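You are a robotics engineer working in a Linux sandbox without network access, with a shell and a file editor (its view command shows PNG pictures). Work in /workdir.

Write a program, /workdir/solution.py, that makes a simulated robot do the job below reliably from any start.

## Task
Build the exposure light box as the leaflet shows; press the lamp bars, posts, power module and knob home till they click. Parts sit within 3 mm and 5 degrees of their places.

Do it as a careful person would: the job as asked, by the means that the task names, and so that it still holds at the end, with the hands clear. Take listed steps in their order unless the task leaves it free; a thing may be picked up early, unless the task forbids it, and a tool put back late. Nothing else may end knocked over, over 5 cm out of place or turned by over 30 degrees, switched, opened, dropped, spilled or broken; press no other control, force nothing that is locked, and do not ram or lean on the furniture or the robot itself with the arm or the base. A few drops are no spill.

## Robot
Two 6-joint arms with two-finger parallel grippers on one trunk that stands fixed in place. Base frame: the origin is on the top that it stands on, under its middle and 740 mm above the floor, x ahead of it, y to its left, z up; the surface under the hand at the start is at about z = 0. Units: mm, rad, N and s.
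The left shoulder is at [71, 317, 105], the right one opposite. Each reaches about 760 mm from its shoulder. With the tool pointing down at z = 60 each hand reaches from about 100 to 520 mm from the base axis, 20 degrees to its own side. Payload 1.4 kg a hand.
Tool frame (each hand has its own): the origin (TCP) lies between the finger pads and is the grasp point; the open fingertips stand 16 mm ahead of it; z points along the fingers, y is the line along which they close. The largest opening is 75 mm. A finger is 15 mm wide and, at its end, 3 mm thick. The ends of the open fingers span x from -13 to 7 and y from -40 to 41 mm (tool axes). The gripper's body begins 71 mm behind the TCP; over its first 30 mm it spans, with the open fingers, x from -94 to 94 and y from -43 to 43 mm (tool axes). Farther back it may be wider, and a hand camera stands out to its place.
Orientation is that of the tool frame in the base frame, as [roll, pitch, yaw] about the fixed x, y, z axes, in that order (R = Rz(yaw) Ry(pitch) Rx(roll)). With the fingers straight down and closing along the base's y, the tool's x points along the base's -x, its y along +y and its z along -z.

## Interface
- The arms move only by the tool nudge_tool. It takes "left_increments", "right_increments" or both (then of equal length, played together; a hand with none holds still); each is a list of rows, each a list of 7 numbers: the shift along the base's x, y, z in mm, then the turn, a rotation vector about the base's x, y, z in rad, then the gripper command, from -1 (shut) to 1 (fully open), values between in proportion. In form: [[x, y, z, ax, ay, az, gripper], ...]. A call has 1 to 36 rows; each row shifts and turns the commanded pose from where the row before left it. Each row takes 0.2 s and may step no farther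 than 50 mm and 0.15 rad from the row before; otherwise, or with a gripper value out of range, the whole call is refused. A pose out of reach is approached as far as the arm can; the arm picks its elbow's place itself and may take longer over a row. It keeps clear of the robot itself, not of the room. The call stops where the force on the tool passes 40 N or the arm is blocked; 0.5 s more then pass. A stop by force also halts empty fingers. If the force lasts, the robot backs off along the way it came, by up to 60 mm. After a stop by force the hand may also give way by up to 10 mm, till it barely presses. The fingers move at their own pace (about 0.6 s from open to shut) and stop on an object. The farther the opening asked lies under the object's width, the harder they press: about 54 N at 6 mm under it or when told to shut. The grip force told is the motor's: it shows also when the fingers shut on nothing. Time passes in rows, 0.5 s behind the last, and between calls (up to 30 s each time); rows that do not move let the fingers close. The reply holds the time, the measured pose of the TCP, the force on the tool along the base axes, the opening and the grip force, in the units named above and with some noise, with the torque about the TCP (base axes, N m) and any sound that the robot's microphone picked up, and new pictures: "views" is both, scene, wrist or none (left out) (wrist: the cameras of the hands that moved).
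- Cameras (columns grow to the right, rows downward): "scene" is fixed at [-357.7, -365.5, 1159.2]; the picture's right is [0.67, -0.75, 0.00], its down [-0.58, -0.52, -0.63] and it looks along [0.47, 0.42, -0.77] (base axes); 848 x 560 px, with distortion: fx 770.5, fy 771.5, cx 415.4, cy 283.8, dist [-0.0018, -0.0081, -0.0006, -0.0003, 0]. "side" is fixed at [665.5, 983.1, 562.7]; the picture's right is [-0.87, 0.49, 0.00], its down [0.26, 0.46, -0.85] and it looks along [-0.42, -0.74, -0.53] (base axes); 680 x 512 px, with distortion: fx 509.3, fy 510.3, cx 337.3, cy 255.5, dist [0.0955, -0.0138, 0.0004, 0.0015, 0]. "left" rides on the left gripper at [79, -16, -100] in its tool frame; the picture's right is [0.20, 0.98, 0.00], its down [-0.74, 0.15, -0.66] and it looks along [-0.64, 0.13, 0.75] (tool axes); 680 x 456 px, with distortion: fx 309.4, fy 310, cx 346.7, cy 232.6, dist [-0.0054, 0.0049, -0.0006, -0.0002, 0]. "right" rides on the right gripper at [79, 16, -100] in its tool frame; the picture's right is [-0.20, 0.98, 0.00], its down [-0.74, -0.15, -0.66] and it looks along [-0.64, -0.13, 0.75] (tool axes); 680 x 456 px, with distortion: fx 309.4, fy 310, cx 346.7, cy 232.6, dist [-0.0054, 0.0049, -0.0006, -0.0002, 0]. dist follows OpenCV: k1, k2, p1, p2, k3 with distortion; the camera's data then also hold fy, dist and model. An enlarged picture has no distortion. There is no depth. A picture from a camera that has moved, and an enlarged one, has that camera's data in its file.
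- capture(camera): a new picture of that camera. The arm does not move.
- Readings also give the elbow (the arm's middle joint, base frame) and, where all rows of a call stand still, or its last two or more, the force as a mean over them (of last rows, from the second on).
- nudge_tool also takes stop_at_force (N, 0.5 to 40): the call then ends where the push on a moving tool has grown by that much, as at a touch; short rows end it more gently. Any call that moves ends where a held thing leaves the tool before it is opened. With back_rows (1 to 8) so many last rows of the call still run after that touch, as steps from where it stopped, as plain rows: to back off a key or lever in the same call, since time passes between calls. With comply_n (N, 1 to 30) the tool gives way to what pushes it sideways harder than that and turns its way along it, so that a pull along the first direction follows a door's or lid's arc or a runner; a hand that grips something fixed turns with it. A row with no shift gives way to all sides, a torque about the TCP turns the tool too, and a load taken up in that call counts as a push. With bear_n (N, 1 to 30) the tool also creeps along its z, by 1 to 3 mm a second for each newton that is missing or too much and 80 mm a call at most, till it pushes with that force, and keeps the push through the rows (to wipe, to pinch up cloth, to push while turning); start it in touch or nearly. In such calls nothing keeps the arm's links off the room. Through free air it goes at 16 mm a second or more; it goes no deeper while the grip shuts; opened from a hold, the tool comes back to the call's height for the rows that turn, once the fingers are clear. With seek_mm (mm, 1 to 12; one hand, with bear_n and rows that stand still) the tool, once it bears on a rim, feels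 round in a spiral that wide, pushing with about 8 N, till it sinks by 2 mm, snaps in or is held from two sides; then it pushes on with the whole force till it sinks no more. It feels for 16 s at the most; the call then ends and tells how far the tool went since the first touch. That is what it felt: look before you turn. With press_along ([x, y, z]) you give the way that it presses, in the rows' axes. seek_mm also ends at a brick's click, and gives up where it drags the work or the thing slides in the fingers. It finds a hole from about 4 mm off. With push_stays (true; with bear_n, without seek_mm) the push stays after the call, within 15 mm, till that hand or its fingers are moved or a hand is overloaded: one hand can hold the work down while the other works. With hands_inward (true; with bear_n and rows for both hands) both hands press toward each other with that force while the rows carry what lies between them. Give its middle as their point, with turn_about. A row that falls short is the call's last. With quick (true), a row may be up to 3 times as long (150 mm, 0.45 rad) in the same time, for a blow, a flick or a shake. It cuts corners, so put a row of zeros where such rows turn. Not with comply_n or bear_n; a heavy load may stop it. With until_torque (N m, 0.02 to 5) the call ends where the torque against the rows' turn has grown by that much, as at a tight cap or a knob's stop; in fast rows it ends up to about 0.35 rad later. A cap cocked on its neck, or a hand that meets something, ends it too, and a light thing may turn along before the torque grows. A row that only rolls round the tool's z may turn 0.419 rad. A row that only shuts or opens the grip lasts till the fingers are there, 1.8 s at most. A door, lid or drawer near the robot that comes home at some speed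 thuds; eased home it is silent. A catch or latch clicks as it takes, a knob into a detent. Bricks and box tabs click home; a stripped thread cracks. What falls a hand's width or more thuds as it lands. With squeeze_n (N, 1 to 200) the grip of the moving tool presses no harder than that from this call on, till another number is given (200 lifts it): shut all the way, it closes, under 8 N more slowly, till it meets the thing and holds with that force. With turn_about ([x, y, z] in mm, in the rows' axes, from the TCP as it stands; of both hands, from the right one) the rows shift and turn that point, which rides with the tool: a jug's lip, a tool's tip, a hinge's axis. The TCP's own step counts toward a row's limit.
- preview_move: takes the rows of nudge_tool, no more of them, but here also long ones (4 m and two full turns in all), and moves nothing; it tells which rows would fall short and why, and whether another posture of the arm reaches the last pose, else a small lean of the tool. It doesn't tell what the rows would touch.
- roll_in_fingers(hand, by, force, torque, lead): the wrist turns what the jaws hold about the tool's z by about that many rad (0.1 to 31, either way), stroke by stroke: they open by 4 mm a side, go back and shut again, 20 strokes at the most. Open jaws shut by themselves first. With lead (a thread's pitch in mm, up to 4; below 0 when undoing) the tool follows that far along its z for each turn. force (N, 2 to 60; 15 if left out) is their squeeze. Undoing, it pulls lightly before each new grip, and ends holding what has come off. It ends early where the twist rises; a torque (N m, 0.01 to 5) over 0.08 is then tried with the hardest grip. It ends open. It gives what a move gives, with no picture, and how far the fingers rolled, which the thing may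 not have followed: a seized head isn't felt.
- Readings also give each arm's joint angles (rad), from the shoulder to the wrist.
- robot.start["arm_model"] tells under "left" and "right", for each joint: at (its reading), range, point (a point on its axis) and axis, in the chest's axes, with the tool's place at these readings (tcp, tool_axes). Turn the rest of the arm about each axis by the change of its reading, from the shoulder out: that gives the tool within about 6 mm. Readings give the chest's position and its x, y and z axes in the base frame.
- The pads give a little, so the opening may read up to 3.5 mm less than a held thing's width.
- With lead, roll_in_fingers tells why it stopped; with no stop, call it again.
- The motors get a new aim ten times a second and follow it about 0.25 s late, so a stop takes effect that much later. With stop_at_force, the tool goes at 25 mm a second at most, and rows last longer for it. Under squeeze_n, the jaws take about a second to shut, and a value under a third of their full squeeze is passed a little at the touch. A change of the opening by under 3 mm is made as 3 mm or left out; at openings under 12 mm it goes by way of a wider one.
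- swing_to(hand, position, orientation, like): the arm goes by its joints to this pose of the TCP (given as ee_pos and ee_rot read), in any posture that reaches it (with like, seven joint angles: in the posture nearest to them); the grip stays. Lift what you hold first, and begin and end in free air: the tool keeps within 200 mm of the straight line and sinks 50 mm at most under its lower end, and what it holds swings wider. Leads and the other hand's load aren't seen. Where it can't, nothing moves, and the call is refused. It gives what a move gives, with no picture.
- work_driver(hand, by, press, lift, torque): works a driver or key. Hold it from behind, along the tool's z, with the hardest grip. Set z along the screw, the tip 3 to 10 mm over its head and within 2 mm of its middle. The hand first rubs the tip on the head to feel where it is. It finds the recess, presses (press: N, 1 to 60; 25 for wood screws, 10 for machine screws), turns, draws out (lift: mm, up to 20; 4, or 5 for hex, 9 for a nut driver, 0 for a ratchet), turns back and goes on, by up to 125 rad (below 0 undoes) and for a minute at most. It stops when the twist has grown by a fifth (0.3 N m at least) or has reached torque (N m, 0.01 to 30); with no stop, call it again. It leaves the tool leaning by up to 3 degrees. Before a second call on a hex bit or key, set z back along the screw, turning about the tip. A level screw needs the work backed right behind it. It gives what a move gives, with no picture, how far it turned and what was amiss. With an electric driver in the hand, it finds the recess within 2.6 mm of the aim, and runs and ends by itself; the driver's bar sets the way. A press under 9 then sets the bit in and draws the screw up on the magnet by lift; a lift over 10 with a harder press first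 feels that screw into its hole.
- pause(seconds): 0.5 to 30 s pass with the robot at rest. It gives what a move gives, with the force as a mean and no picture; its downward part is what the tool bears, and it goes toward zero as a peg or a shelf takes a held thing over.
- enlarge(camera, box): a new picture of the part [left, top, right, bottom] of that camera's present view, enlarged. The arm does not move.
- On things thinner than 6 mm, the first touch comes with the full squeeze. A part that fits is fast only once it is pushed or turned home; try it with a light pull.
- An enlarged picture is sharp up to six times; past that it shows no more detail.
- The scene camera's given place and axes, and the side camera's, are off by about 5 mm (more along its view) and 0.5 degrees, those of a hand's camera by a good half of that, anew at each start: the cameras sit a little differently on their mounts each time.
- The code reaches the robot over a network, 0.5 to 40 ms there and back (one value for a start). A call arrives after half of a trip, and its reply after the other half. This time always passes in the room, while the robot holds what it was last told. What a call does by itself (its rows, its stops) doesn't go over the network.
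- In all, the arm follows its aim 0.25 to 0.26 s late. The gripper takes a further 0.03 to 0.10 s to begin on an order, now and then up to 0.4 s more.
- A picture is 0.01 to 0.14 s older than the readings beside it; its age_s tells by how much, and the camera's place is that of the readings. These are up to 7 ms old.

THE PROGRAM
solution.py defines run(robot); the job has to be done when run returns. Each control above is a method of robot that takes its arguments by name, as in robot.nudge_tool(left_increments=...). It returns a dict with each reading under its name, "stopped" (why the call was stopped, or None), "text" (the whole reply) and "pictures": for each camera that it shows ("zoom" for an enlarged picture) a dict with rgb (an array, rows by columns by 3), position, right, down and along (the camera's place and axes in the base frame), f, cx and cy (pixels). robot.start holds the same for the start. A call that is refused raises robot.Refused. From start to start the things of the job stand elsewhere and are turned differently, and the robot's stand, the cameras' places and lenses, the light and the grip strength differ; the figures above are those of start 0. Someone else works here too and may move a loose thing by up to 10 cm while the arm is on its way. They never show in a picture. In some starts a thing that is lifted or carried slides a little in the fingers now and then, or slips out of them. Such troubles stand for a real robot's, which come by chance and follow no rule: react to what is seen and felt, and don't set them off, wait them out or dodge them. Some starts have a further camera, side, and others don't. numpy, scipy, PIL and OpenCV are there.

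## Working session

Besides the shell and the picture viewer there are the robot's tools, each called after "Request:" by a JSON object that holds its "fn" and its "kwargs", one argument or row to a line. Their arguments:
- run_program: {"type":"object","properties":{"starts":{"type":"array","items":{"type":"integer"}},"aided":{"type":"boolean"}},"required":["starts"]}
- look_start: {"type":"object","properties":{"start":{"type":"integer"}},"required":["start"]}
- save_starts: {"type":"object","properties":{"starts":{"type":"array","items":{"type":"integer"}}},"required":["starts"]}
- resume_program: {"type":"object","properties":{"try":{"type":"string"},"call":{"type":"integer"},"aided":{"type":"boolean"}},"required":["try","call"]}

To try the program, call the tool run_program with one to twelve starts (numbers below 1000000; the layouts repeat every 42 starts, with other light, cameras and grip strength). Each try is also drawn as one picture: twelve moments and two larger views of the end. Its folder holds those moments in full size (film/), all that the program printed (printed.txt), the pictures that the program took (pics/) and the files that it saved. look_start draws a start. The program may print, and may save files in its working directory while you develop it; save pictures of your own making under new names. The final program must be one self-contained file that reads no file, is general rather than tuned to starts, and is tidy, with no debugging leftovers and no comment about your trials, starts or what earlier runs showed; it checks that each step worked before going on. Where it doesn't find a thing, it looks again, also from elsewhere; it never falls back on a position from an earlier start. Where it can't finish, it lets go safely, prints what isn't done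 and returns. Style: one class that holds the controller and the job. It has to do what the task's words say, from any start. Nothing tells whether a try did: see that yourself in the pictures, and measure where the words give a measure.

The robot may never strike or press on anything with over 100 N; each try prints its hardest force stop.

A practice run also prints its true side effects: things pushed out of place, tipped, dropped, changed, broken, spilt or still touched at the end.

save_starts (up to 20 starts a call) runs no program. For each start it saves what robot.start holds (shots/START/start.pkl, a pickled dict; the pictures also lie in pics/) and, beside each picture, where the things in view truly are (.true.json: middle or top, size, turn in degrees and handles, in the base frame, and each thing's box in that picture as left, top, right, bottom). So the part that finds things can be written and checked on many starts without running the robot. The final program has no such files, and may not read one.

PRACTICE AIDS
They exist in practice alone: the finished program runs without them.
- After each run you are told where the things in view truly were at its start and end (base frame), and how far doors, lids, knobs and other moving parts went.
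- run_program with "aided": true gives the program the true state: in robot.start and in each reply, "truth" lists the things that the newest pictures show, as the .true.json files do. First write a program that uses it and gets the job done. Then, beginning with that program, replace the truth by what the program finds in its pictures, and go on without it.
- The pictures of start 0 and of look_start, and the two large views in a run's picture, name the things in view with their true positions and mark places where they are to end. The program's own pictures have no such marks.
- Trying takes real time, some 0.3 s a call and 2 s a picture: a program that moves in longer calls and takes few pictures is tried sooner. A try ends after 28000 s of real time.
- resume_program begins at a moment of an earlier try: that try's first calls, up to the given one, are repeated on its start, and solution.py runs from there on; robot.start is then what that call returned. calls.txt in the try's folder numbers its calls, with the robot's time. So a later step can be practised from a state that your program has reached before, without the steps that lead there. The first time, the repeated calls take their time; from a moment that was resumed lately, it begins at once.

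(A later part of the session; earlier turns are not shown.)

```bash
cd /workdir && cat src/m_class.py
```

```text
# ---------------------------------------------------------------- the controller and the job


class LightBoxBuilder:
    """Drives the two arms and builds the box. Poses are in kit axes, and joints are true ones unless called read."""

    def __init__(self, robot):
        self.robot = robot
        self.random = np.random.default_rng(1)
        self.plate, self.kinds = plate_shape(), kit_kinds()
        self.stand = np.eye(4)
        self.fixtures = [(np.eye(4), np.array([solid(0, 0, -40, 80, 3000, 3000), solid(800, 0, 0, 270, 600, 3000)]))]
        self.parts = [Record(kind=sort, pose=None, seat=None, seen_by=None) for sort in self.kinds for _ in sort.seats]
        self.heard, self.headroom, self.dither = '', 0, 0.0
        self.arms = {hand: Record(name=hand, error=np.zeros(24), stand=np.eye(4), sightings=[], bias=np.zeros(6),
                                  way=np.zeros(6), lead=np.zeros(6), grip=1.0, part=None) for hand in SIDE}
        self.absorb(robot.start)
        self.cameras = {name: shot_of(picture) for name, picture in robot.start['pictures'].items()}
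        for name, camera in self.cameras.items():
            camera.mount = inv(self.arms[name].read_pose) @ camera.pose if name in SIDE else camera.pose
        for arm in self.arms.values():
            arm.aim = arm.goal = arm.read

    # ------------------------------------------------------------ readings

    def absorb(self, reply):
        """Takes in a reply. The tool's pose is read more finely than the joints, so it refines them."""
        for hand, arm in self.arms.items():
            arm.read_pose = pose(reply[hand + '_ee_pos'], Rotation.from_euler('xyz', reply[hand + '_ee_rot']).as_matrix())
            q = joints_of(hand, reply[hand + '_joint angles'])
            J = jacobian(q) * np.repeat((15000, 2000), 3)[:, None]
            miss = motion(tool_pose(hand, q), arm.read_pose) * np.repeat((15, 2000), 3)
            arm.read = q + np.linalg.solve(J.T @ J + np.eye(6) * 700 ** 2, J.T @ miss)
            arm.force, arm.opening = np.array(reply[hand + '_ft_force']), reply[hand + '_opening']
            if arm.part:
                arm.part.pose = self.tool(arm) @ arm.hold
        self.heard += str(reply.get('heard', ''))

    def joints(self, arm):
        return true_joints(arm.read, arm.error)

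    def tool(self, arm, q=None):
        return arm.stand @ tool_pose(arm.name, self.joints(arm) if q is None else q)

    def solve(self, arm, T):
        """Joints for tool poses, and their room to the limits, both as they truly stand and as they are read."""
        q, room = solve_arm(arm.name, inv(arm.stand) @ T)
        read_room = solve_arm(arm.name, inv(arm.stand @ pose(EX * made_up(arm.error))) @ T, arm.error[:6])[1]
        return q, np.minimum(room, read_room)

    def other(self, arm):
        return next(a for a in self.arms.values() if a is not arm)

    # ------------------------------------------------------------ moving

    def send(self, arm, aims, **how):
        """Plays joint commands as rows of tool increments."""
        rows, last = [], arm.aim
        for aim in np.clip(aims, JOINT_LOW, JOINT_HIGH):
            d = motion(tool_pose(arm.name, last), tool_pose(arm.name, aim))
            n = int(max(np.linalg.norm(d[:3]) / 49, np.linalg.norm(d[3:]) / 0.148)) + 1
            rows += [np.r_[d / n, arm.grip].tolist()] * n
            last = aim
        arm.aim = last
        for i in range(0, len(rows), 36):
            reply = self.robot.nudge_tool(**{arm.name + '_increments': rows[i:i + 36]}, **how)
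            self.absorb(reply)
            stopped = reply['stopped'] or next((v for k, v in reply.items() if 'out of reach' in k), None)
            if stopped:
                arm.aim, arm.goal, (arm.bias, arm.way, arm.lead) = arm.read, arm.read, np.zeros((3, 6))
                raise RuntimeError(f'the {arm.name} arm was stopped: {stopped}')

    def follow(self, arm, path, rest=1, force=None, trust=1.0):
        """Goes along joints given row by row, leading each joint by its friction.

        With a force, the soft joints are led further, so that the fingertips come to push down with it.
        Without one the tool is in free air, and a share (trust) of what it falls short by is made up for from then on.
        """
        path, aims = np.asarray(path), []
        leads = np.linspace(arm.lead, (force or 0) * press_lead(path[-1]), len(path) + 1)[1:]
        for goal, lead in zip(read_joints(path, arm.error), leads):
            arm.way, arm.goal, arm.lead = np.clip(arm.way + (goal - arm.goal) / 0.003, -1, 1), goal, lead
            aims.append(goal + arm.bias + arm.way * FRICTION_LAG + lead)
        self.send(arm, aims + aims[-1:] * rest)
        if force is None:
            arm.bias = arm.bias + trust * np.clip(arm.goal - arm.read, -0.06, 0.06)

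    def straight(self, arm, T, pace=20, **how):
        """Moves the tool in a straight line."""
        begin = true_joints(arm.goal, arm.error)
        start = self.tool(arm, begin)
        d = gap(start, self.eased(arm, T))
        n = int(np.linalg.norm(d[:3]) / 8 + np.linalg.norm(d[3:]) / 0.05) + 1
        q, room = self.solve(arm, np.array([nudged(start, d * k / n) for k in range(1, n + 1)]))
        if room.min() < -0.06:
            raise RuntimeError(f'a pose is out of reach of the {arm.name} arm')
        self.follow(arm, paced(arm.name, [begin, *q], pace), **how)

    def settle(self, arm, T, trusts=(1, 0.5)):
        """Brings the tool to a pose in free air.

        The joints stick, have play and stop with some scatter, so they always take the same run-up,
        and their misses are averaged over several of them.
        """
        T = self.eased(arm, T)
        goal, above = self.solve(arm, np.array([T, shifted(T, EZ * 8)]))[0]
        back = above - goal + RUN_UP * np.sign(above - goal - 0.001)
        for trust in trusts:
            self.follow(arm, goal + np.outer((1, 1, 0.5, 0), back), trust=trust)

    def bear(self, arm, force, rows=3):
        """Makes the fingertips push straight down where they are."""
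        self.follow(arm, [self.joints(arm)] * rows, force=force)

    def fingers(self, arm, opening, rows=3, **how):
        arm.grip = float(np.clip(2 * opening / FULL_OPEN - 1, -1, 1))
        self.send(arm, [arm.aim] * rows, **how)

    # ------------------------------------------------------------ keeping clear

    def bodies(self, *without):
        """All that stands about, as (pose, boxes)."""
        lying = [(p.pose, p.kind.hull) for p in self.parts if p.pose is not None and not any(p is w for w in without)]
        return [*self.fixtures, (self.stand, MAST), *lying]

    def balls(self, arm, q=None, opening=None):
        middles, radii, T = robot_balls(arm.name, self.joints(arm) if q is None else q,
                                        arm.opening if opening is None else opening)
        return carry(arm.stand, middles), radii, arm.stand @ T

    def clearance(self, arm, q, opening, bodies, load=None, alone=False):
        """For each row of joints, the least distance of the arm and its load (points in tool axes) from anything."""
        P, r, T = self.balls(arm, q, opening)
        foot = slice(len(HAND), len(HAND) + 6)
        room = ball_distance(P[:, HAND_CORE], r[HAND_CORE], P[:, foot], r[foot]) - 5
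        Q, s, _ = self.balls(self.other(arm), parked(self.other(arm).name) if alone else None)
        near = np.r_[HAND_CORE, len(HAND):len(s)]
        moving = np.r_[:len(HAND), len(HAND) + 2:len(r)]
        P, r = P[:, moving], r[moving]
        if load is not None:
            P = np.concatenate([P, load @ np.swapaxes(T[:, :3, :3], 1, 2) + T[:, None, :3, 3]], 1)
            r = np.r_[r, np.ones(len(load))]
        return np.min([room, ball_distance(P, r, Q[near], s[near]) - 5, body_distance(P, r, bodies),
                       (P[..., 2] - r).min(1) - self.headroom], 0)

    def route(self, arm, goal):
        """A clear path by the joints to the goal, as its corners."""
        start, bodies = self.joints(arm), self.bodies(arm.part)
        load = None if arm.part is None else carry(arm.hold, arm.part.kind.skin)
        check = lambda q: np.minimum(self.clearance(arm, q, arm.opening, bodies, load), wrist_radius(q) - 60)
        ends = check(np.array([start, goal])) - 2
        paths = [[start, goal]]
        for scale in np.geomspace(0.1, 0.9, 240):
            detour = self.random.normal(size=(2, 6)) * (0.4, 0.5, 0.5, 0.5, 0.4, 0.4) - (0, 1, 0.2, 0, 0, 0)
            via = start + np.outer(np.sort(self.random.beta(0.5, 0.5, 2)), goal - start) + scale * detour
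            paths.append([start, *np.clip(via, JOINT_LOW + 0.15, JOINT_HIGH - 0.1), goal])
        paths.sort(key=lambda corners: np.linalg.norm(np.diff(corners, axis=0), axis=1).sum())
        for margin, corners in itertools.product((25, 12, 4), paths if ends[1] > -2 else ()):
            q = np.vstack([np.linspace(a, b, int(np.abs(b - a).max() / 0.04) + 2) for a, b in zip(corners, corners[1:])])
            gone = np.abs(q[:, None] - np.array([start, goal])).max(2)
            need = np.minimum((np.minimum(ends, margin) + 4 * margin * gone).min(1), margin)
            if (check(q[2::5]) > need[2::5]).all() and (check(q) > need).all():
                return corners
        raise RuntimeError(f'no clear way for the {arm.name} arm')

    def travel(self, arm, goal, rest=1):
        """Takes the arm to the given joints round all things, after moving the other arm off if need be."""
        for last in (False, True):
            try:
                return self.follow(arm, paced(arm.name, self.route(arm, goal), 44 if arm.part is None else 34), rest)
            except RuntimeError as trouble:
                trace('travel:', trouble)
                if last or not any(word in str(trouble) for word in ('no clear way', 'would meet')):
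                    raise
                self.park(self.other(arm))

    def post(self, arm, q):
        """Takes a hand's camera to a vantage, or as far toward it as it can go."""
        try:
            self.travel(arm, q, rest=2)
        except RuntimeError as trouble:
            print(f'Looking from elsewhere: {trouble}')
            self.send(arm, [arm.aim] * 2)

    def park(self, arm, *swing):
        goal = parked(arm.name, *swing)
        if np.abs(goal - self.joints(arm)).max() > 0.1:
            self.follow(arm, paced(arm.name, self.route(arm, goal), 44))
```

```bash
cd /workdir && cat src/n_look.py src/o_find.py
```

```text
    # ------------------------------------------------------------ looking

    def eye(self, name, q=None):
        """The pose of a camera."""
        if name not in SIDE:
            return self.stand @ self.cameras[name].mount
        return self.tool(self.arms[name], q) @ nudged(self.cameras[name].mount, self.arms[name].error[12:18])

    def mask(self, shot, name, depth=np.inf):
        """Notes in a shot what the robot hides, as far as it is nearer than depth."""
        shot.hidden[:], shot.bodies = 0, []
        for arm in self.arms.values():
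            P, r, T = self.balls(arm)
            boxes = finger_boxes(arm.opening)
            shot.bodies.append((T, boxes))
            for finger in np.split(boxes, 2):
                corners = carry(inv(shot.pose) @ T, skin(finger, 999, 1.5))
                if corners[:, 2].min() > 5:
                    cv2.fillConvexPoly(shot.hidden, cv2.convexHull(project(shot, corners).astype(np.int32)), 1)
            P = carry(inv(shot.pose), P)
            solid_part = np.r_[HAND[:, 4] == 0, np.ones(len(r) - len(HAND), bool)]
            for i in np.flatnonzero(solid_part & (P[:, 2] > 1.5 * r + 10) & (P[:, 2] < depth + r)
                                    & (np.abs(P[:, :2]).max(1) < 2 * P[:, 2])):
                size = int(shot.focal[0] * (r[i] + 3) / P[i, 2])
                cv2.circle(shot.hidden, project(shot, P[i]).astype(int).tolist(), size, 2, -1)

    def picture(self, name, around=None):
        """A new shot, enlarged to the given points if they take up little of the view."""
        camera, eye, depth, box = self.cameras[name], self.eye(name), np.inf, None
        if around is not None:
            P = carry(inv(eye), around)
            uv, depth = np.clip(project(camera, P), 0, camera.size), P[:, 2].mean()
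            half = camera.size / 2 * max((np.ptp(uv, axis=0) / camera.size).max(), 1 / 5)
            middle = np.clip((uv.min(0) + uv.max(0)) / 2, half, camera.size - half)
            if half[0] < 0.4 * camera.size[0]:
                box = np.r_[middle - half, middle + half].round().astype(int).tolist()
        if box:
            shot = shot_of(self.robot.enlarge(camera=name, box=box)['pictures']['zoom'])
        else:
            shot = shot_of(self.robot.capture(camera=name)['pictures'][name])
        shot.name, shot.pose, shot.white = name, eye, camera.white
        shot.doubt = HAND_DOUBT if name in SIDE else FIXED_DOUBT
        self.mask(shot, name, depth)
        return shot

    def pictures(self, names, points, margin):
        """Shots of the points and their surroundings, from the named cameras and the fixed ones that see them."""
        around = np.vstack([points + margin * step for step in (EX, -EX, EY, -EY)])
        shots = []
        for name, camera in self.cameras.items():
            camera.pose = self.eye(name)
            P = carry(inv(camera.pose), points)
            self.mask(camera, name, P[:, 2].mean())
            if (name in names or name not in SIDE) and in_view(camera, P).mean() > 0.1:
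                shots.append(self.register(self.picture(name, around), points.mean(0)))
        return shots

    def register(self, shot, spot):
        """Corrects a shot's pose by what it shows of the box so far, and notes the doubt that is left about a spot."""
        hiding = lambda own: [(p.pose, p.kind.hull + (0, 0, 0, 1, 1, 1)) for p in self.parts
                              if p.pose is not None and p is not own]
        known = [(p.kind.form, p.pose, hiding(p) + [(np.eye(4), np.array([PLATE]))]) for p in self.parts
                 if p.seat is not None and p.kind.clicks] + [(self.plate, np.eye(4), hiding(None))]
        views = [(shot, form, functools.partial(turned, T, pivot=spot), bodies) for form, T, bodies in known
                 if len(showing(shot, form, T, bodies)) > 5]
        fits = []
        for spread in np.outer((1, 2, 3.5), np.diag(shot.doubt)):
            x, covariance = fit_edges(views, spread, (1.5, 0.7, 0), hunt(views, spread))
            amount, share, _ = np.reshape([support(s, form, place(x), b) for s, form, place, b in views], (-1, 3)).T
            fits.append((amount @ (share - 0.55), x, covariance))
            if amount @ (share - 0.75) >= 0:
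                break
        evidence, x, covariance = max(fits, key=lambda fit: fit[0])
        shot.note = shot.name, x[:3].round(1).tolist(), round(evidence)  # DEV
        shot.evidence, shot.spot = evidence, spot
        if evidence > 8:
            shot.pose = inv(turned(np.eye(4), x, spot)) @ shot.pose
            shot.doubt = np.linalg.cholesky(covariance + np.diag(np.repeat((0.15, 0.001), 3) ** 2))
        return shot

    def fit_plate(self, shot, T):
        """Fits the plate from a guess. Gives the fit's support, the pose as seen, and that pose's covariance."""
        for reaches in ((14, 9, 5, 3), (2, 0, 0)):
            view = (shot, self.plate, functools.partial(nudged, T), [])
            x, covariance = fit_edges([view], (25, 25, 25, 0.06, 0.06, 0.08), reaches)
            T = nudged(T, x)
        whole = min(1, len(showing(shot, self.plate, T)) / len(self.plate.points) / 0.6)
        return Record(share=support(shot, self.plate, T)[1] * whole, pose=T, covariance=covariance)

    def locate_plate(self, shot, middle=(0, -25), half=(280, 280), span=0.4):
        """The best fit of the plate anywhere in a part of the table."""
        plan = plan_view([shot], middle, half, 5, relief=False)
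        best = self.fit_plate(shot, np.eye(4))
        for height in (0, 20, -20, None):
            if best.share < 0.92:
                guesses = ([best.pose @ pose(EY * y) for y in (-36, 36, -72, 72)] if height is None else
                           [T for _, T in sweep(plan, self.plate, pose(EZ * height), 3, span)])
                best = max([best] + [self.fit_plate(shot, T) for T in guesses], key=lambda fit: fit.share)
        return best

    def balance(self, shot, T):
        """Takes the plate's top as the camera's white."""
        P = carry(inv(shot.pose) @ T, skin([solid(x, -25, PLATE_TOP, PLATE_TOP, 10, 220) for x in (-88, 88)], 10))
        P = P[in_view(shot, P, cover=1)]
        if len(P):
            shot.white[:] = np.percentile(sample(shot.image, project(shot, P)[None])[0], 65, axis=0)

    def find_plate(self):
        """Finds the base plate roughly, from any camera, and sets the kit's axes by it."""
        def fits():
            for swings in SWINGS:
                for arm, swing in zip(self.arms.values(), swings):
                    arm.grip = -0.7
                    self.park(arm, swing)
                for name in sorted(self.cameras, key=lambda n: n in SIDE):
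                    yield self.locate_plate(self.picture(name), (450, 0), (480, 800), 2 * np.pi)

        found = next((fit for fit in fits() if fit.share > 0.72), None)
        if found is None:
            raise RuntimeError('the base plate was not found')
        self.stand = inv(flat(*found.pose[:2, 3], 0, heading(found.pose)))
        for arm in self.arms.values():
            arm.stand = self.stand
        self.fixtures = [(np.eye(4), np.array([box])) for box in (TABLE, MAT, BACK_WALL, PLATE)] + [LEAFLET]

    def vantage(self, arm, points, worth, room, near=None, of=None, alone=True):
        """The clear posture from which the hand's camera sees the points best, and how good it is.

        worth gives that from the postures, from which points each sees, and from the lines of sight to them.
        If they are points of a part, what stands in front of them counts too.
        """
        camera, now = self.cameras[arm.name], self.joints(arm)
        camera.pose = self.eye(arm.name)
        self.mask(camera, arm.name, 150)
        toward = carry(inv(arm.stand), points) - ARM_FOOT[arm.name]
        q = self.random.uniform((-0.7, -0.8, -0.9, 0.2, -0.9, -1.8), (0.7, 1.2, 1.0, 1.42, 0.9, 1.8), (6000, 6))
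        q[:, 0] = np.clip(q[:, 0] + self.random.choice(np.arctan2(toward[:, 1], toward[:, 0]), len(q)), -2.2, 2.2)
        if near is not None:
            scatter = self.random.normal(size=q.shape) * self.random.uniform(0.03, 0.4, (len(q), 1)) * (0.4, 1, 1, 1, 1, 1)
            q = np.clip(near + scatter, JOINT_LOW + 0.1, JOINT_HIGH - 0.1)
        q[0] = now
        C = self.eye(arm.name, q).astype(np.float32)
        score = np.zeros(len(q))
        for some in np.split(np.arange(len(q)), 12):
            sight = points.astype(np.float32) - C[some, None, :3, 3]
            score[some] = worth(q[some], in_view(camera, sight @ C[some, :3, :3], 15, 1), sight)
        score *= (self.tool(arm, q)[:, 2, 3] > room + 25) & (wrist_radius(q) > 90)
        score *= np.exp(-0.08 * np.abs(q - now).max(1))
        best = np.argsort(-score)[:250]
        best = best[self.clearance(arm, q[best], arm.opening, self.bodies(), alone=alone) > room][:80]
        if not len(best):
            return now, 0.0
        if of is not None:
            P, r, _ = self.balls(self.other(arm))
            hiding = self.bodies(of)[3:] + [(np.eye(4), np.c_[P, np.outer(r, [0.9] * 3)])] * (not alone)
            score[best] *= [1.01 - blocked(eye, points, hiding).mean() for eye in C[best, :3, 3]]
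        return q[best[score[best].argmax()]], score[best].max()

    def sight_plate(self, arm):
        """Looks at the plate from a posture unlike the earlier ones, and refits the arms' errors. Gives the shot."""
        before = [s.read for s in arm.sightings]
        spots = skin([solid(0, -25, PLATE_TOP, PLATE_TOP, 270, 270)], 70)[::2]

        def worth(q, seen, sight):
            far = np.linalg.norm(sight.mean(1), axis=1)
            novel = np.min([np.linalg.norm((q - b) * (1, 1, 1, 1.5, 1.5, 0.7), axis=1) for b in before] or [1], 0)
            return seen.mean(1) ** 3 * -sight[:, 0, 2] / far / np.maximum(far, 300) * np.minimum(novel, 2.0) ** 1.5

        self.post(arm, self.vantage(arm, spots, worth, 45)[0])
        shot = self.picture(arm.name, spots * (1.25, 1.25, 1) if len(before) > 1 else None)
        fit = self.locate_plate(shot)
        share, T, covariance = fit.share, fit.pose, fit.covariance
        trace('sight', arm.name, share, gap(np.eye(4), T) * [1, 1, 1, 57, 57, 57], arm.read)
        if share < 0.78:
            return None
        self.balance(shot, T)
        shot.pose = inv(T) @ shot.pose
        self.refit(arm, shot.pose, covariance * 0.3, np.zeros(3))
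        return shot

    def refit(self, arm, eye, covariance, spot):
        """Notes where the hand's camera is, with its covariance about a spot, and fits the arm's errors anew."""
        lever = np.stack([gap(eye, turned(eye, d, spot)) / 1e-4 for d in np.eye(6) * 1e-4], 1)
        doubt = lever @ covariance @ lever.T + np.diag(np.repeat((0.4, 0.002), 3) ** 2)
        arm.sightings.append(Record(read=arm.read, eye=eye, weight=inv(np.linalg.cholesky(doubt))))
        own, foot = arm.sightings, pose(ARM_FOOT[arm.name])
        stand = lambda error: nudged(self.stand @ foot, error[18:]) @ inv(foot)

        def misses(u):
            error = u * ARM_SPREAD
            tools = stand(error) @ tool_pose(arm.name, true_joints(np.array([s.read for s in own]), error))
            off = gap(np.array([s.eye for s in own]), tools @ nudged(self.cameras[arm.name].mount, error[12:18]))
            return np.concatenate([u] + [s.weight @ d for s, d in zip(own, off)])

        fit = least_squares(misses, arm.error / ARM_SPREAD, loss='soft_l1', f_scale=2.5, max_nfev=25)
        arm.error = fit.x * ARM_SPREAD
        arm.stand = stand(arm.error)

    def calibrate(self):
        """Learns where the hands and all cameras truly are against the plate. Gives the shots taken."""
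        shots = []
        for arm in sorted(self.arms.values(), key=lambda a: np.linalg.norm(carry(self.stand, ARM_FOOT[a.name]))):
            good = (shot for shot in (self.sight_plate(arm) for _ in range(14)) if shot)
            own = list(itertools.islice(good, 8))
            if len(own) < 4:
                raise RuntimeError(f'the {arm.name} camera does not make out the plate')
            shots += own
            trace(arm.name, np.degrees(arm.error[:6]), np.degrees(arm.error[6:12]), arm.error[12:15], np.degrees(arm.error[15:18]), arm.error[18:21], np.degrees(arm.error[21:]))
            self.park(arm)
        waiting = [name for name in self.cameras if name not in SIDE]
        for swings in SWINGS[:3]:
            for arm, swing in zip(self.arms.values(), swings if waiting else ()):
                self.park(arm, swing)
            for name in list(waiting):
                shot = self.picture(name, skin([PLATE], 999, 50))
                fit = self.locate_plate(shot, span=0.05)
                trace(name, fit.share, gap(np.eye(4), fit.pose) * [1, 1, 1, 57, 57, 57])
                if fit.share > 0.78:
                    self.balance(shot, fit.pose)
                    self.cameras[name].mount = inv(fit.pose @ self.stand) @ shot.pose
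                    waiting.remove(name)
        for name in waiting:
            del self.cameras[name]
        return shots

    def scan(self, shots, points, most):
        """Adds shots from the hands until the points on the table have all been seen well."""
        def quality(seen, sight):
            far = np.linalg.norm(sight, axis=-1)
            return seen * (sight[..., 2] / far) ** 2 * np.minimum(400 / far, 1.2)

        def lacking():
            got = sum(quality(in_view(s, carry(inv(s.pose), points), cover=1), points - s.pose[:3, 3]) for s in shots)
            return np.exp(-2.0 * got) * np.ones(len(points))

        for _ in range(most):
            need = lacking()
            worth = lambda q, seen, sight: (1 - np.exp(-2.0 * quality(seen, sight))) @ need / len(points)
            (q, gain), arm = max(((self.vantage(arm, points, worth, 45), arm) for arm in self.arms.values()
                                  if arm.part is None), key=lambda option: option[0][1])
            trace('scan', arm.name, gain, need.mean(), need.max())
            if gain < 0.02:
                break
            self.park(self.other(arm))
            self.post(arm, q)
            shots.append(self.picture(arm.name))
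        return shots

    def overview(self):
        """Enlarged shots of the whole table from the fixed cameras."""
        tiles = [skin([solid(x, -170, 0, 0, 460, 600)], 999) for x in (-400, 0, 400)]
        return [self.picture(name, tile) for name in self.cameras if name not in SIDE for tile in tiles]

    def table_points(self):
        """Points over the part of the table that the arms can reach."""
        P = skin([solid(0, -170, 0, 0, 1400, 600)], 60)[::2]
        far = np.min([np.linalg.norm(P - carry(self.stand, foot), axis=1) for foot in ARM_FOOT.values()], 0)
        return P[(far < 740) & (far > 90) & (box_distance(P, np.array(PLATE)) > 1)]

    # ------------------------------------------------------------ finding the parts

    def vacant(self, form, T):
        """Whether a shape at pose T is on the table and runs into nothing that is known."""
        P = carry(T, skin(form.boxes, 12, -2))
        return (box_distance(T[:3, 3] * (1, 1, 0), np.array(TABLE)) < 1
                and body_distance(P[P[:, 2] > ground(P) + 1][None], 0, self.bodies()).min(initial=0) > -0.5)

    def search(self, sort, plan, shots):
        """Gives poses to the parts of a sort that have none, as far as the shots show them."""
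        missing = [part for part in self.parts if part.kind is sort and part.pose is None]
        guesses = [laid(sort, T) for rest in sort.rests * bool(missing)
                   for score, T in sweep(plan, sort.form, rest, len(sort.seats) + 2, np.pi) if score > 0.45]
        fits = [examine(sort.form, T, shots, self.bodies(), ROUGHLY) for T in guesses if self.vacant(sort.form, T)]
        for fit in sorted(fits, key=credit, reverse=True):
            if missing and convincing(fit) and self.vacant(sort.form, fit.pose):
                missing.pop().pose = fit.pose
                trace('found', sort.name, fit.share, fit.colour, fit.amount, fit.pose[:3, 3], fit.pose[2, :3])

    def search_rack(self, rack, plan, shots):
        """Finds a filled rack, and so its parts. Tells whether it did."""
        form, boxes, members = rack
        guesses = (shifted(T, EZ * ground(T[:3, 3])) for _, T in sweep(plan, form, np.eye(4), 60))
        for T in itertools.islice((T for T in guesses if self.vacant(form, T)), 10):
            fit = examine(form, T, shots, self.bodies(), (6, 6, 1.5, 0.005, 0.005, 0.04))
            trace('rack', fit.share, fit.colour, fit.pose[:3, 3])
            if convincing(fit) and fit.colour > 0.62:
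                self.fixtures.append((fit.pose, boxes))
                for sort, at in members:
                    next(p for p in self.parts if p.kind is sort and p.pose is None).pose = fit.pose @ pose(at)
                return True
        return False

    def survey(self):
        """Learns the robot's errors and finds the parts. Till then the hands keep above them all."""
        self.headroom = 70
        shots, racks = self.calibrate(), kit_racks(self.kinds)
        for _ in range(3):
            shots = self.scan(shots + self.overview(), self.table_points(), 10)
            plan = plan_view(shots, (0, -130), (720, 380), 4)
            racked = [sort.name for rack in racks for sort, _ in rack[2]]
            for sort in self.kinds[::-1]:
                if sort.name not in racked:
                    self.search(sort, plan, shots)
            racks, shots = [rack for rack in racks if not self.search_rack(rack, plan, shots)], []
            if all(part.pose is not None for part in self.parts):
                break
        self.headroom = 0

    def find(self, part):
        """Looks for a part, first round where it last was, and then all over the table."""
        areas = [((0, -130), (720, 380), 4)] * 2
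        if part.pose is not None:
            reach = 150 + np.linalg.norm(part.kind.skin[:, :2], axis=1).max()
            areas = [(carry(part.pose, part.kind.middle)[:2], (reach, reach), 3)] * 2 + areas
        part.pose = part.seen_by = None
        for middle, half, cell in areas:
            for arm in self.arms.values():
                self.park(arm)
            points = self.table_points()
            points = points[(np.abs(points[:, :2] - middle) < np.array(half) - 20).all(1)]
            shots = self.scan(self.overview() if cell > 3 else self.pictures([], points, 0), points, 8 if cell > 3 else 3)
            self.search(part.kind, plan_view(shots, middle, half, cell), shots)
            if part.pose is not None:
                return
        raise RuntimeError(f'a {part.kind.name} was not found')
```

```bash
cd /workdir && cat src/p_plan.py src/q_handle.py
```

```text
    # ------------------------------------------------------------ planning

    def relays(self, sort, part, count):
        """Random free and level places where a part can be set down to be taken anew."""
        spots = skin([solid(0, -170, 0, 0, 1200, 420)], 20)[::2]
        far = np.min([np.linalg.norm(spots - carry(self.stand, foot), axis=1) for foot in ARM_FOOT.values()], 0)
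        found = []
        for x, y, _ in self.random.permutation(spots[(far > 170) & (far < 560)]):
            if len(found) >= count:
                break
            rest = sort.rests[self.random.integers(len(sort.rests)) * (self.random.random() < 0.4)]
            T = flat(x, y, 0, self.random.uniform(0, 2 * np.pi)) @ rest
            P = carry(T, skin(sort.hull, 22, 6))
            under = ground(P)
            if np.ptp(under) == 0 and under[0] < PLATE_TOP:
                P[:, 2] = under[0] + 12
                if body_distance(P[None], 0, self.bodies(part)[2:])[0] > 14:
                    found.append(shifted(T, EZ * under[0]))
        return found

    def stops(self, sort, parts, seat, relays, twists):
        """The poses at which a hand may take or put a part on its way, with what each costs.

        Each belongs to a place, of which 0 is the seat. With a twist, the fingers meet the part askew and right it.
        """
        found = []

        def add(place, T, rise, take=np.inf, put=np.inf, part=None, twist=np.zeros(3)):
            found.extend(Record(place=place, pose=T @ turn, seat=seat @ turn, rise=rise, take=take, put=put,
                                part=part, twist=twist) for turn in sort.turns)

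        for tilt in sort.tilts:
            add(0, tilted(sort, shifted(seat, EZ * sort.entry), EX, tilt), 6, put=25 * tilt + 0.5 * (tilt > 0))
        for (k, part), (roll, yaw) in itertools.product(enumerate(parts, 1), twists):
            if not (yaw and sort.heavy):
                add(k, part.pose, 22, take=25 * abs(roll) + 14 * abs(yaw), part=part, twist=np.array([roll, 0, yaw]))
        for k, T in enumerate(relays, 1 + len(parts)):
            add(k, T, 15, take=0, put=4 + 2 * (T[2, 2] < 0.7))
            for roll in (-0.55, 0.55) if len(sort.rests) == 4 and len(sort.turns) == 2 else ():
                add(k, shifted(tilted(sort, T, T[:3, 0], roll), EZ * 2), 15, put=7)
        return found

    def reach_costs(self, arm, stops, grasps, widths):
        """For each stop and grasp, the cost of the arm's posture, and how far the hand stays above the ground."""
        tools = np.array([tools_at(s.pose, grasps, s.twist) for s in stops])
        rise, floor = np.array([(s.rise, min(ground(s.pose[:3, 3]), s.pose[2, 3])) for s in stops]).T
        room, twist = self.solve(arm, tools)[1], np.array([s.twist for s in stops])
        i, j = np.nonzero(room > 0.025)
        raised, up, height = tools[i, j], tools[i, j, 2], np.zeros(room.shape)
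        raised[:, 2, 3] += rise[i]
        room[i, j] = np.minimum(room[i, j], self.solve(arm, raised)[1])
        balls = up[:, :3] @ HAND[:, :3].T + np.outer(up[:, 1] * opening_for(widths[j], twist[i]) / 2, HAND[:, 4])
        height[i, j] = (balls - HAND[:, 3]).min(1, initial=60) + up[:, 3] - floor[i]
        return np.where(room > 0.025, 0.15 / (np.abs(room) + 0.1), np.inf) + 0.6 * (1 + tools[..., 2, 2]), height

    def plan(self, sort, seat, holder=None):
        """The next move of the cheapest way to bring a part of a sort to its seat, by way of relays if need be.

        Gives the arm, the stop to take it at (None if the holder has it already), the stop to put it at, and the grasp;
        or None if there is no way.
        """
        arms, grasps, widths, costs = list(self.arms.values()), sort.grasps, sort.widths, sort.costs
        parts = [p for p in self.parts if p.kind is sort and p.pose is not None and p.seat is None and not holder]
        if holder:
            grasps, widths, costs = np.r_[grasps, [inv(holder.hold)]], np.r_[widths, holder.width], np.r_[costs, np.inf]
        for count, twists, enough in ((0, TWISTS[:1], 8), (60, TWISTS, 25), (200, TWISTS, 99)):
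            mover = holder.part if holder else parts[0] if len(parts) == 1 else None
            stops = self.stops(sort, parts, seat, self.relays(sort, mover, count * sort.stands), twists)
            place, take, put = np.array([(s.place, s.take, s.put) for s in stops]).T
            reach, clear = np.concatenate([[self.reach_costs(arm, stops[i:i + 50], grasps, widths) for arm in arms]
                                           for i in range(0, len(stops), 50)], 2).swapaxes(0, 1)
            a, s, g = np.nonzero((reach < np.inf) & (clear > 0.3))
            reach, clear, place = reach[a, s, g], clear[a, s, g], place[s].astype(int)
            reach += self.dither * self.random.random(len(reach))
            checked = np.zeros(len(reach), bool)
            while True:
                cost = reach + np.where(clear > 0.3, 1.5 / (np.abs(clear) + 0.5), np.inf)
                to_go = np.r_[0, np.full(len(stops), np.inf)]
                for _ in range(4):
                    putting, holding = cost + put[s] + to_go[place], np.full((2, len(grasps)), np.inf)
                    np.minimum.at(holding, (a, g), putting)
                    taking = cost + take[s] + costs[g] + holding[a, g]
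                    np.minimum.at(to_go, place, taking)
                first = (a == arms.index(holder)) & (g == len(grasps) - 1) if holder else place <= len(parts)
                totals = np.where(first, putting if holder else taking, np.inf)
                if totals.min(initial=np.inf) > enough:
                    break
                way = [totals.argmin()]
                while place[way[-1]]:
                    last = way[-1]
                    if len(way) % 2 == bool(holder):
                        way.append(np.where(place == place[last], taking, np.inf).argmin())
                    else:
                        way.append(np.where((a == a[last]) & (g == g[last]), putting, np.inf).argmin())
                k = next((k for k in way if not checked[k]), None)
                if k is None:
                    trace('plan', sort.name, totals.min(), [(arms[a[k]].name, stops[s[k]].pose[:3, 3].round().tolist(), round(np.degrees(np.arccos(-(stops[s[k]].pose @ grasps[g[k]])[2, 2].clip(-1, 1)))), round(clear[k], 1), round(stops[s[k]].put, 1) if stops[s[k]].part is None else stops[s[k]].twist.tolist()) for k in way])
                    return Record(arm=arms[a[way[0]]], take=None if holder else stops[s[way[0]]],
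                                  put=stops[s[way[not holder]]], grasp=grasps[g[way[0]]], width=widths[g[way[0]]])
                row = np.flatnonzero((a == a[k]) & (s == s[k]))
                clear[row], checked[row] = self.hand_room(arms[a[k]], stops[s[k]], mover,
                                                          grasps[g[row]], widths[g[row]]), True
        return None

    def hand_room(self, arm, stop, mover, grasps, widths):
        """How far an arm stays from everything when it comes down to a stop and opens its fingers, for each grasp."""
        bodies, least = self.bodies(stop.part, mover), np.full(len(grasps), 60.0)
        sunk, above = pose(stop.seat[:3, 3], stop.pose[:3, :3]), shifted(stop.pose, EZ * 45)
        for T, width in itertools.product([stop.pose, above] + [sunk] * (stop.place == 0), np.unique(widths)):
            some = widths == width
            q, room = self.solve(arm, tools_at(T, grasps[some], stop.twist))
            clear = self.clearance(arm, q, opening_for(width, stop.twist), bodies, alone=True)
            least[some] = np.minimum(least[some], np.where(room > 0.025, clear, 60 * (T is above)))
        return least

    # ------------------------------------------------------------ taking and putting

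    def eased(self, arm, T):
        """The tool pose T, leant just so far that it is well within reach."""
        axis = unit(np.cross(T[:3, 3] - carry(arm.stand, ARM_FOOT[arm.name]), EZ))
        angles = np.array(sorted(np.linspace(-0.6, 0.6, 121), key=abs))
        options = np.array([turned(T, np.r_[0, 0, 0, axis * angle], carry(T, PAD)) for angle in angles])
        return options[np.argmax(np.minimum(self.solve(arm, options)[1], 0.015))]

    def rise(self, arm, height, pace=15):
        self.straight(arm, shifted(self.tool(arm), EZ * height), pace)

    def come_over(self, arm, T, height):
        """Brings the tool from anywhere to a height above a pose."""
        self.travel(arm, self.solve(arm, self.eased(arm, shifted(T, EZ * height)))[0])

    def inspect(self, arm, part, T):
        """Looks at a part closely from near the tool pose T, and corrects its pose. Tells whether it is still there."""
        sort, near = part.kind, self.solve(arm, self.eased(arm, shifted(T, EZ * 70)))[0]
        points = carry(part.pose, skin(sort.hull, 30, 6))

        def worth(q, seen, sight):
            far = np.linalg.norm(sight.mean(1), axis=1)
            return seen.mean(1) ** 3 / np.maximum(far, 200) * np.exp(-np.linalg.norm(q - near, axis=1))

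        self.post(arm, self.vantage(arm, points[::len(points) // 40 + 1], worth, 30, near, part)[0])
        shots, bodies = self.pictures([arm.name], points, 15), self.bodies(part)
        middle = carry(part.pose, sort.middle)
        axis = part.pose[:3, 0] if abs(part.pose[2, 2]) > 0.7 else unit(np.cross(part.pose[:3, 2], EZ))
        rolls = [laid(sort, turned(part.pose, np.r_[0, 0, 0, axis * k * np.pi / 2], middle)) for k in (1, 2, 3)]
        fits = [examine(sort.form, T, shots, bodies, CLOSELY) for T in [part.pose] + rolls * (len(sort.rests) == 4)]
        fit = max(fits, key=credit)
        trace('inspect', sort.name, [round(f.evidence) for f in fits], fit.share, fit.colour, fit.views, 'moved', told(motion(part.pose, fit.pose)), 'true', off(self, sort, fit.pose))
        if convincing(fit):
            part.pose, part.seen_by = fit.pose, arm
        return convincing(fit)

    def relocate(self, arm, part, T):
        """Looks at a part from near the tool pose T, and looks for it if it isn't there."""
        if not self.inspect(arm, part, T):
            self.find(part)

    def widest(self, arm, part, q, least):
        """The opening, of some mm over the least, that keeps the fingers clear of all but the part."""
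        room = lambda opening: min(self.clearance(arm, q[None], opening, self.bodies(part), alone=True)[0], 3)
        return max(np.minimum(least + np.arange(8, -1, -2), FULL_OPEN), key=room)

    def straddle(self, arm, part, T):
        """Brings the open fingers round a part to the tool pose T, corrected by a last look."""
        height, pad, trim = self.depth(part, T), carry(T, PAD), np.zeros(3)
        self.come_over(arm, T, height + 27)
        self.settle(arm, shifted(T, EZ * (height + 12)))
        fit = self.sight(arm, part)
        if not convincing(fit):
            raise RuntimeError(f'the {part.kind.name} is not where it was')
        seen = self.eye(arm.name) @ fit.seen[arm.name] if arm.name in fit.seen else fit.pose
        T = shifted(T, (carry(seen @ inv(part.pose), pad) - pad) * (1, 1, 0.5))
        for _ in range(4):
            self.settle(arm, shifted(T, trim + EZ * (height + 5)), (0.5,))
            self.straight(arm, shifted(T, trim), 6, force=0)
            miss = carry(self.tool(arm), PAD) - carry(T, PAD)
            trace('at grasp', miss)
            if miss[2] < 5:
                return
            trim += np.r_[self.random.normal(size=2) * 0.7 - 0.4 * miss[:2].clip(-3, 3), 0]
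            self.straight(arm, shifted(T, EZ * (height + 10)), rest=0, force=0)
        raise RuntimeError(f'the fingers do not get round the {part.kind.name}')

    def take(self, move):
        """Grips a part and lifts it. Fingers that meet it askew bear down, so as not to ride over it."""
        arm, part, twist = move.arm, move.take.part, move.take.twist
        T, part.seen_by = tools_at(move.take.pose, move.grasp[None], twist)[0], None
        opening = self.widest(arm, part, self.solve(arm, T)[0], opening_for(move.width, twist))
        self.fingers(arm, opening, 1)
        self.straddle(arm, part, T)
        if twist.any():
            self.bear(arm, BEAR)
        self.fingers(arm, 0, 6, squeeze_n=200)
        trace('shut', arm.opening, told(motion(T, self.tool(arm))))
        if twist.any():
            self.bear(arm, 0)
        if not -4 < arm.opening - move.width < 2 + 20 * np.linalg.norm(twist):
            self.fingers(arm, opening, 4)
            raise RuntimeError(f'the fingers missed the {part.kind.name}')
        arm.part, arm.source, arm.width, arm.grasp, arm.failures = part, move.take, move.width, move.grasp, 0
        arm.hold = arm.lie = inv(move.grasp)
        if part.kind.heavy and (twist.any() or np.abs(carry(move.grasp, PAD)[:2]).min() > 1):
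            arm.hold = inv(self.tool(arm)) @ move.take.pose
            return self.haul(arm)
        self.rise(arm, move.take.rise, 8)
        self.rise(arm, 25)
        self.sight_hold(arm)

    def haul(self, arm):
        """Slides a part that is too heavy for the grip on it to where it can be taken better, and lets go."""
        sort, tool, bodies = arm.part.kind, self.tool(arm), self.bodies(arm.part)[2:]
        slide = lambda d: np.array([turned(tool, d * share, carry(tool, PAD)) for share in np.linspace(0, 1, 10)])
        outline, grasps = skin(sort.hull, 12), (sort.turns[:, None] @ sort.grasps).reshape(-1, 4, 4)

        def cost(d):
            (q, room), poses = self.solve(arm, slide(d)), slide(d) @ arm.hold
            P = np.array([carry(T, outline) for T in poses])
            clear = self.clearance(arm, q, arm.opening, bodies), body_distance(P, 0, bodies, 5.0)
            if (room[1:].min() < 0.015 or np.diff(ground(P).max(1)).max() > 0
                    or any(c.min() < min(c[0], 5) - 0.5 for c in clear)):
                return np.inf
            q, room = self.solve(arm, poses[-1] @ grasps)
            room = np.minimum(room, self.solve(arm, shifted(poses[-1], EZ * 25) @ grasps)[1]) - 0.05
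            costs = np.tile(sort.costs, len(sort.turns)) + 0.15 / (room.clip(0) + 0.1) - 20 * room.clip(None, 0)
            few = np.argsort(costs)[:12]
            clear = self.clearance(arm, q[few], opening_for(arm.width), bodies, alone=True)
            return (costs[few] + 3 / clear.clip(0.5)).min() + abs(d[5])

        best = np.inf, np.zeros(6)
        for scale in np.geomspace(1.3, 0.2, 400):
            d = best[1] + scale * self.random.normal(size=6) * (50, 50, 0, 0, 0, 0.25)
            best = min(best, (cost(d), d), key=lambda option: option[0])
        trace('haul', told(best[1]), best[0])
        self.follow(arm, paced(arm.name, self.solve(arm, slide(best[1]))[0], 5), force=0.5)
        self.release(arm, at_rest(sort, self.tool(arm) @ arm.hold))

    def depth(self, part, T, out=EZ):
        """How far the fingertips of a tool at T have to go out of the way to be clear of a part."""
        return ((carry(part.pose, part.kind.skin) - carry(T, PAD)) @ out).max() + 7

    def sight(self, arm, part, learn=False):
        """Measures the pose of a part from where the hands are, and may refit the arm there. Gives the fit."""
        self.send(arm, [arm.aim])
        shots = self.pictures(SIDE, carry(part.pose, part.kind.skin), 35)
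        fit = examine(part.kind.form, part.pose, shots, self.bodies(part), CLOSELY)
        trace('sight', fit.share, fit.colour, fit.views, 'reg', [s.note for s in shots], 'moved', told(motion(part.pose, fit.pose)), 'sd', told(fit.doubt), 'true', off(self, part.kind, fit.pose))
        for shot in shots:
            if learn and shot.name == arm.name and shot.evidence > 40:
                self.refit(arm, shot.pose, shot.doubt @ shot.doubt.T, shot.spot)
        return fit

    def watch(self, arm, part):
        """Posts a free hand where its camera sees the part in the other hand, and from a new side."""
        points = carry(part.pose, skin(part.kind.hull[:1], 999))
        points = np.vstack([points + EZ * 3, points - EZ * 20])
        others = unit([points.mean(0) - self.eye(name)[:3, 3] for name in self.cameras if name != arm.name])

        def worth(q, seen, sight):
            far, line = np.linalg.norm(sight.mean(1), axis=1), unit(sight.mean(1))
            apart = np.linalg.norm(np.cross(line[:, None], others), axis=2).min(1)
            return seen.mean(1) ** 3 * np.minimum(apart, 0.5) * np.clip(-line[:, 2], 0, 0.55) / (abs(far - 380) + 600)

        self.post(arm, self.vantage(arm, points, worth, 55, of=part, alone=False)[0])

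    def sight_hold(self, arm):
        """Measures where the held part is, and how it lies in the fingers."""
        part, fits = arm.part, []
        self.send(arm, [arm.aim])
        shots = self.pictures(SIDE, carry(part.pose, part.kind.skin), 45)
        mount = inv(self.tool(arm)) @ self.eye(arm.name)
        tool = next((shot.pose @ inv(mount) for shot in shots if shot.name == arm.name), self.tool(arm))
        grasp = arm.lie @ arm.grasp @ pose(PAD)
        square = np.r_[-EY * grasp[:3, 3], np.cross(grasp[:3, 1], EY) * (not part.kind.heavy)]
        guess = tool @ turned(arm.lie, square, grasp[:3, 3])
        askew = min(0.00025 * np.ptp(part.kind.skin[:, 1:], axis=0).max(), 0.02)
        for slide in (1.5, 4, 9):
            spread = (slide, 0.7, slide, askew, 0.022 * slide, min(2 * askew, 0.015))
            fits.append(examine(part.kind.form, guess, shots, self.bodies(part), spread, tool @ pose(PAD), arm.name))
            if fits[-1].share > 0.85:
                break
        fit = max(fits, key=lambda fit: fit.amount * (fit.share - 0.25))
        trace('hold', arm.opening, [round(f.share, 2) for f in fits], fit.colour, fit.views, 'reg', [s.note for s in shots], 'moved', told(motion(part.pose, fit.pose)), 'sd', told(fit.doubt), 'true', off(self, part.kind, fit.pose))
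        if not convincing(fit, held=True):
            raise RuntimeError(f'the {part.kind.name} is not made out in the fingers')
        part.pose, arm.hold = fit.pose, inv(self.tool(arm)) @ fit.pose
        arm.lie = mount @ fit.seen[arm.name] if arm.name in fit.seen else arm.hold

    def release(self, arm, T):
        """Opens the fingers and draws them up along their faces, off the part, which stays at pose T."""
        self.bear(arm, 0)
        part, arm.part = arm.part, None
        part.pose = T
        self.fingers(arm, self.widest(arm, part, self.joints(arm), opening_for(arm.width)), 4, squeeze_n=200)
        tool = self.tool(arm)
        out = unit(EZ - tool[:3, 1] * tool[2, 1])
        self.straight(arm, shifted(tool, out * (self.depth(part, tool, out) + 5)), 8)
        self.rise(arm, 25)

    def put_down(self, arm, stop):
        """Sets the held part down on the table."""
        part, T = arm.part, stop.pose @ inv(arm.hold)
        self.come_over(arm, T, 25)
        self.settle(arm, shifted(T, EZ * 8), (1,))
        self.straight(arm, shifted(T, -EZ * 2), 4, force=0)
        self.release(arm, at_rest(part.kind, part.pose))
```

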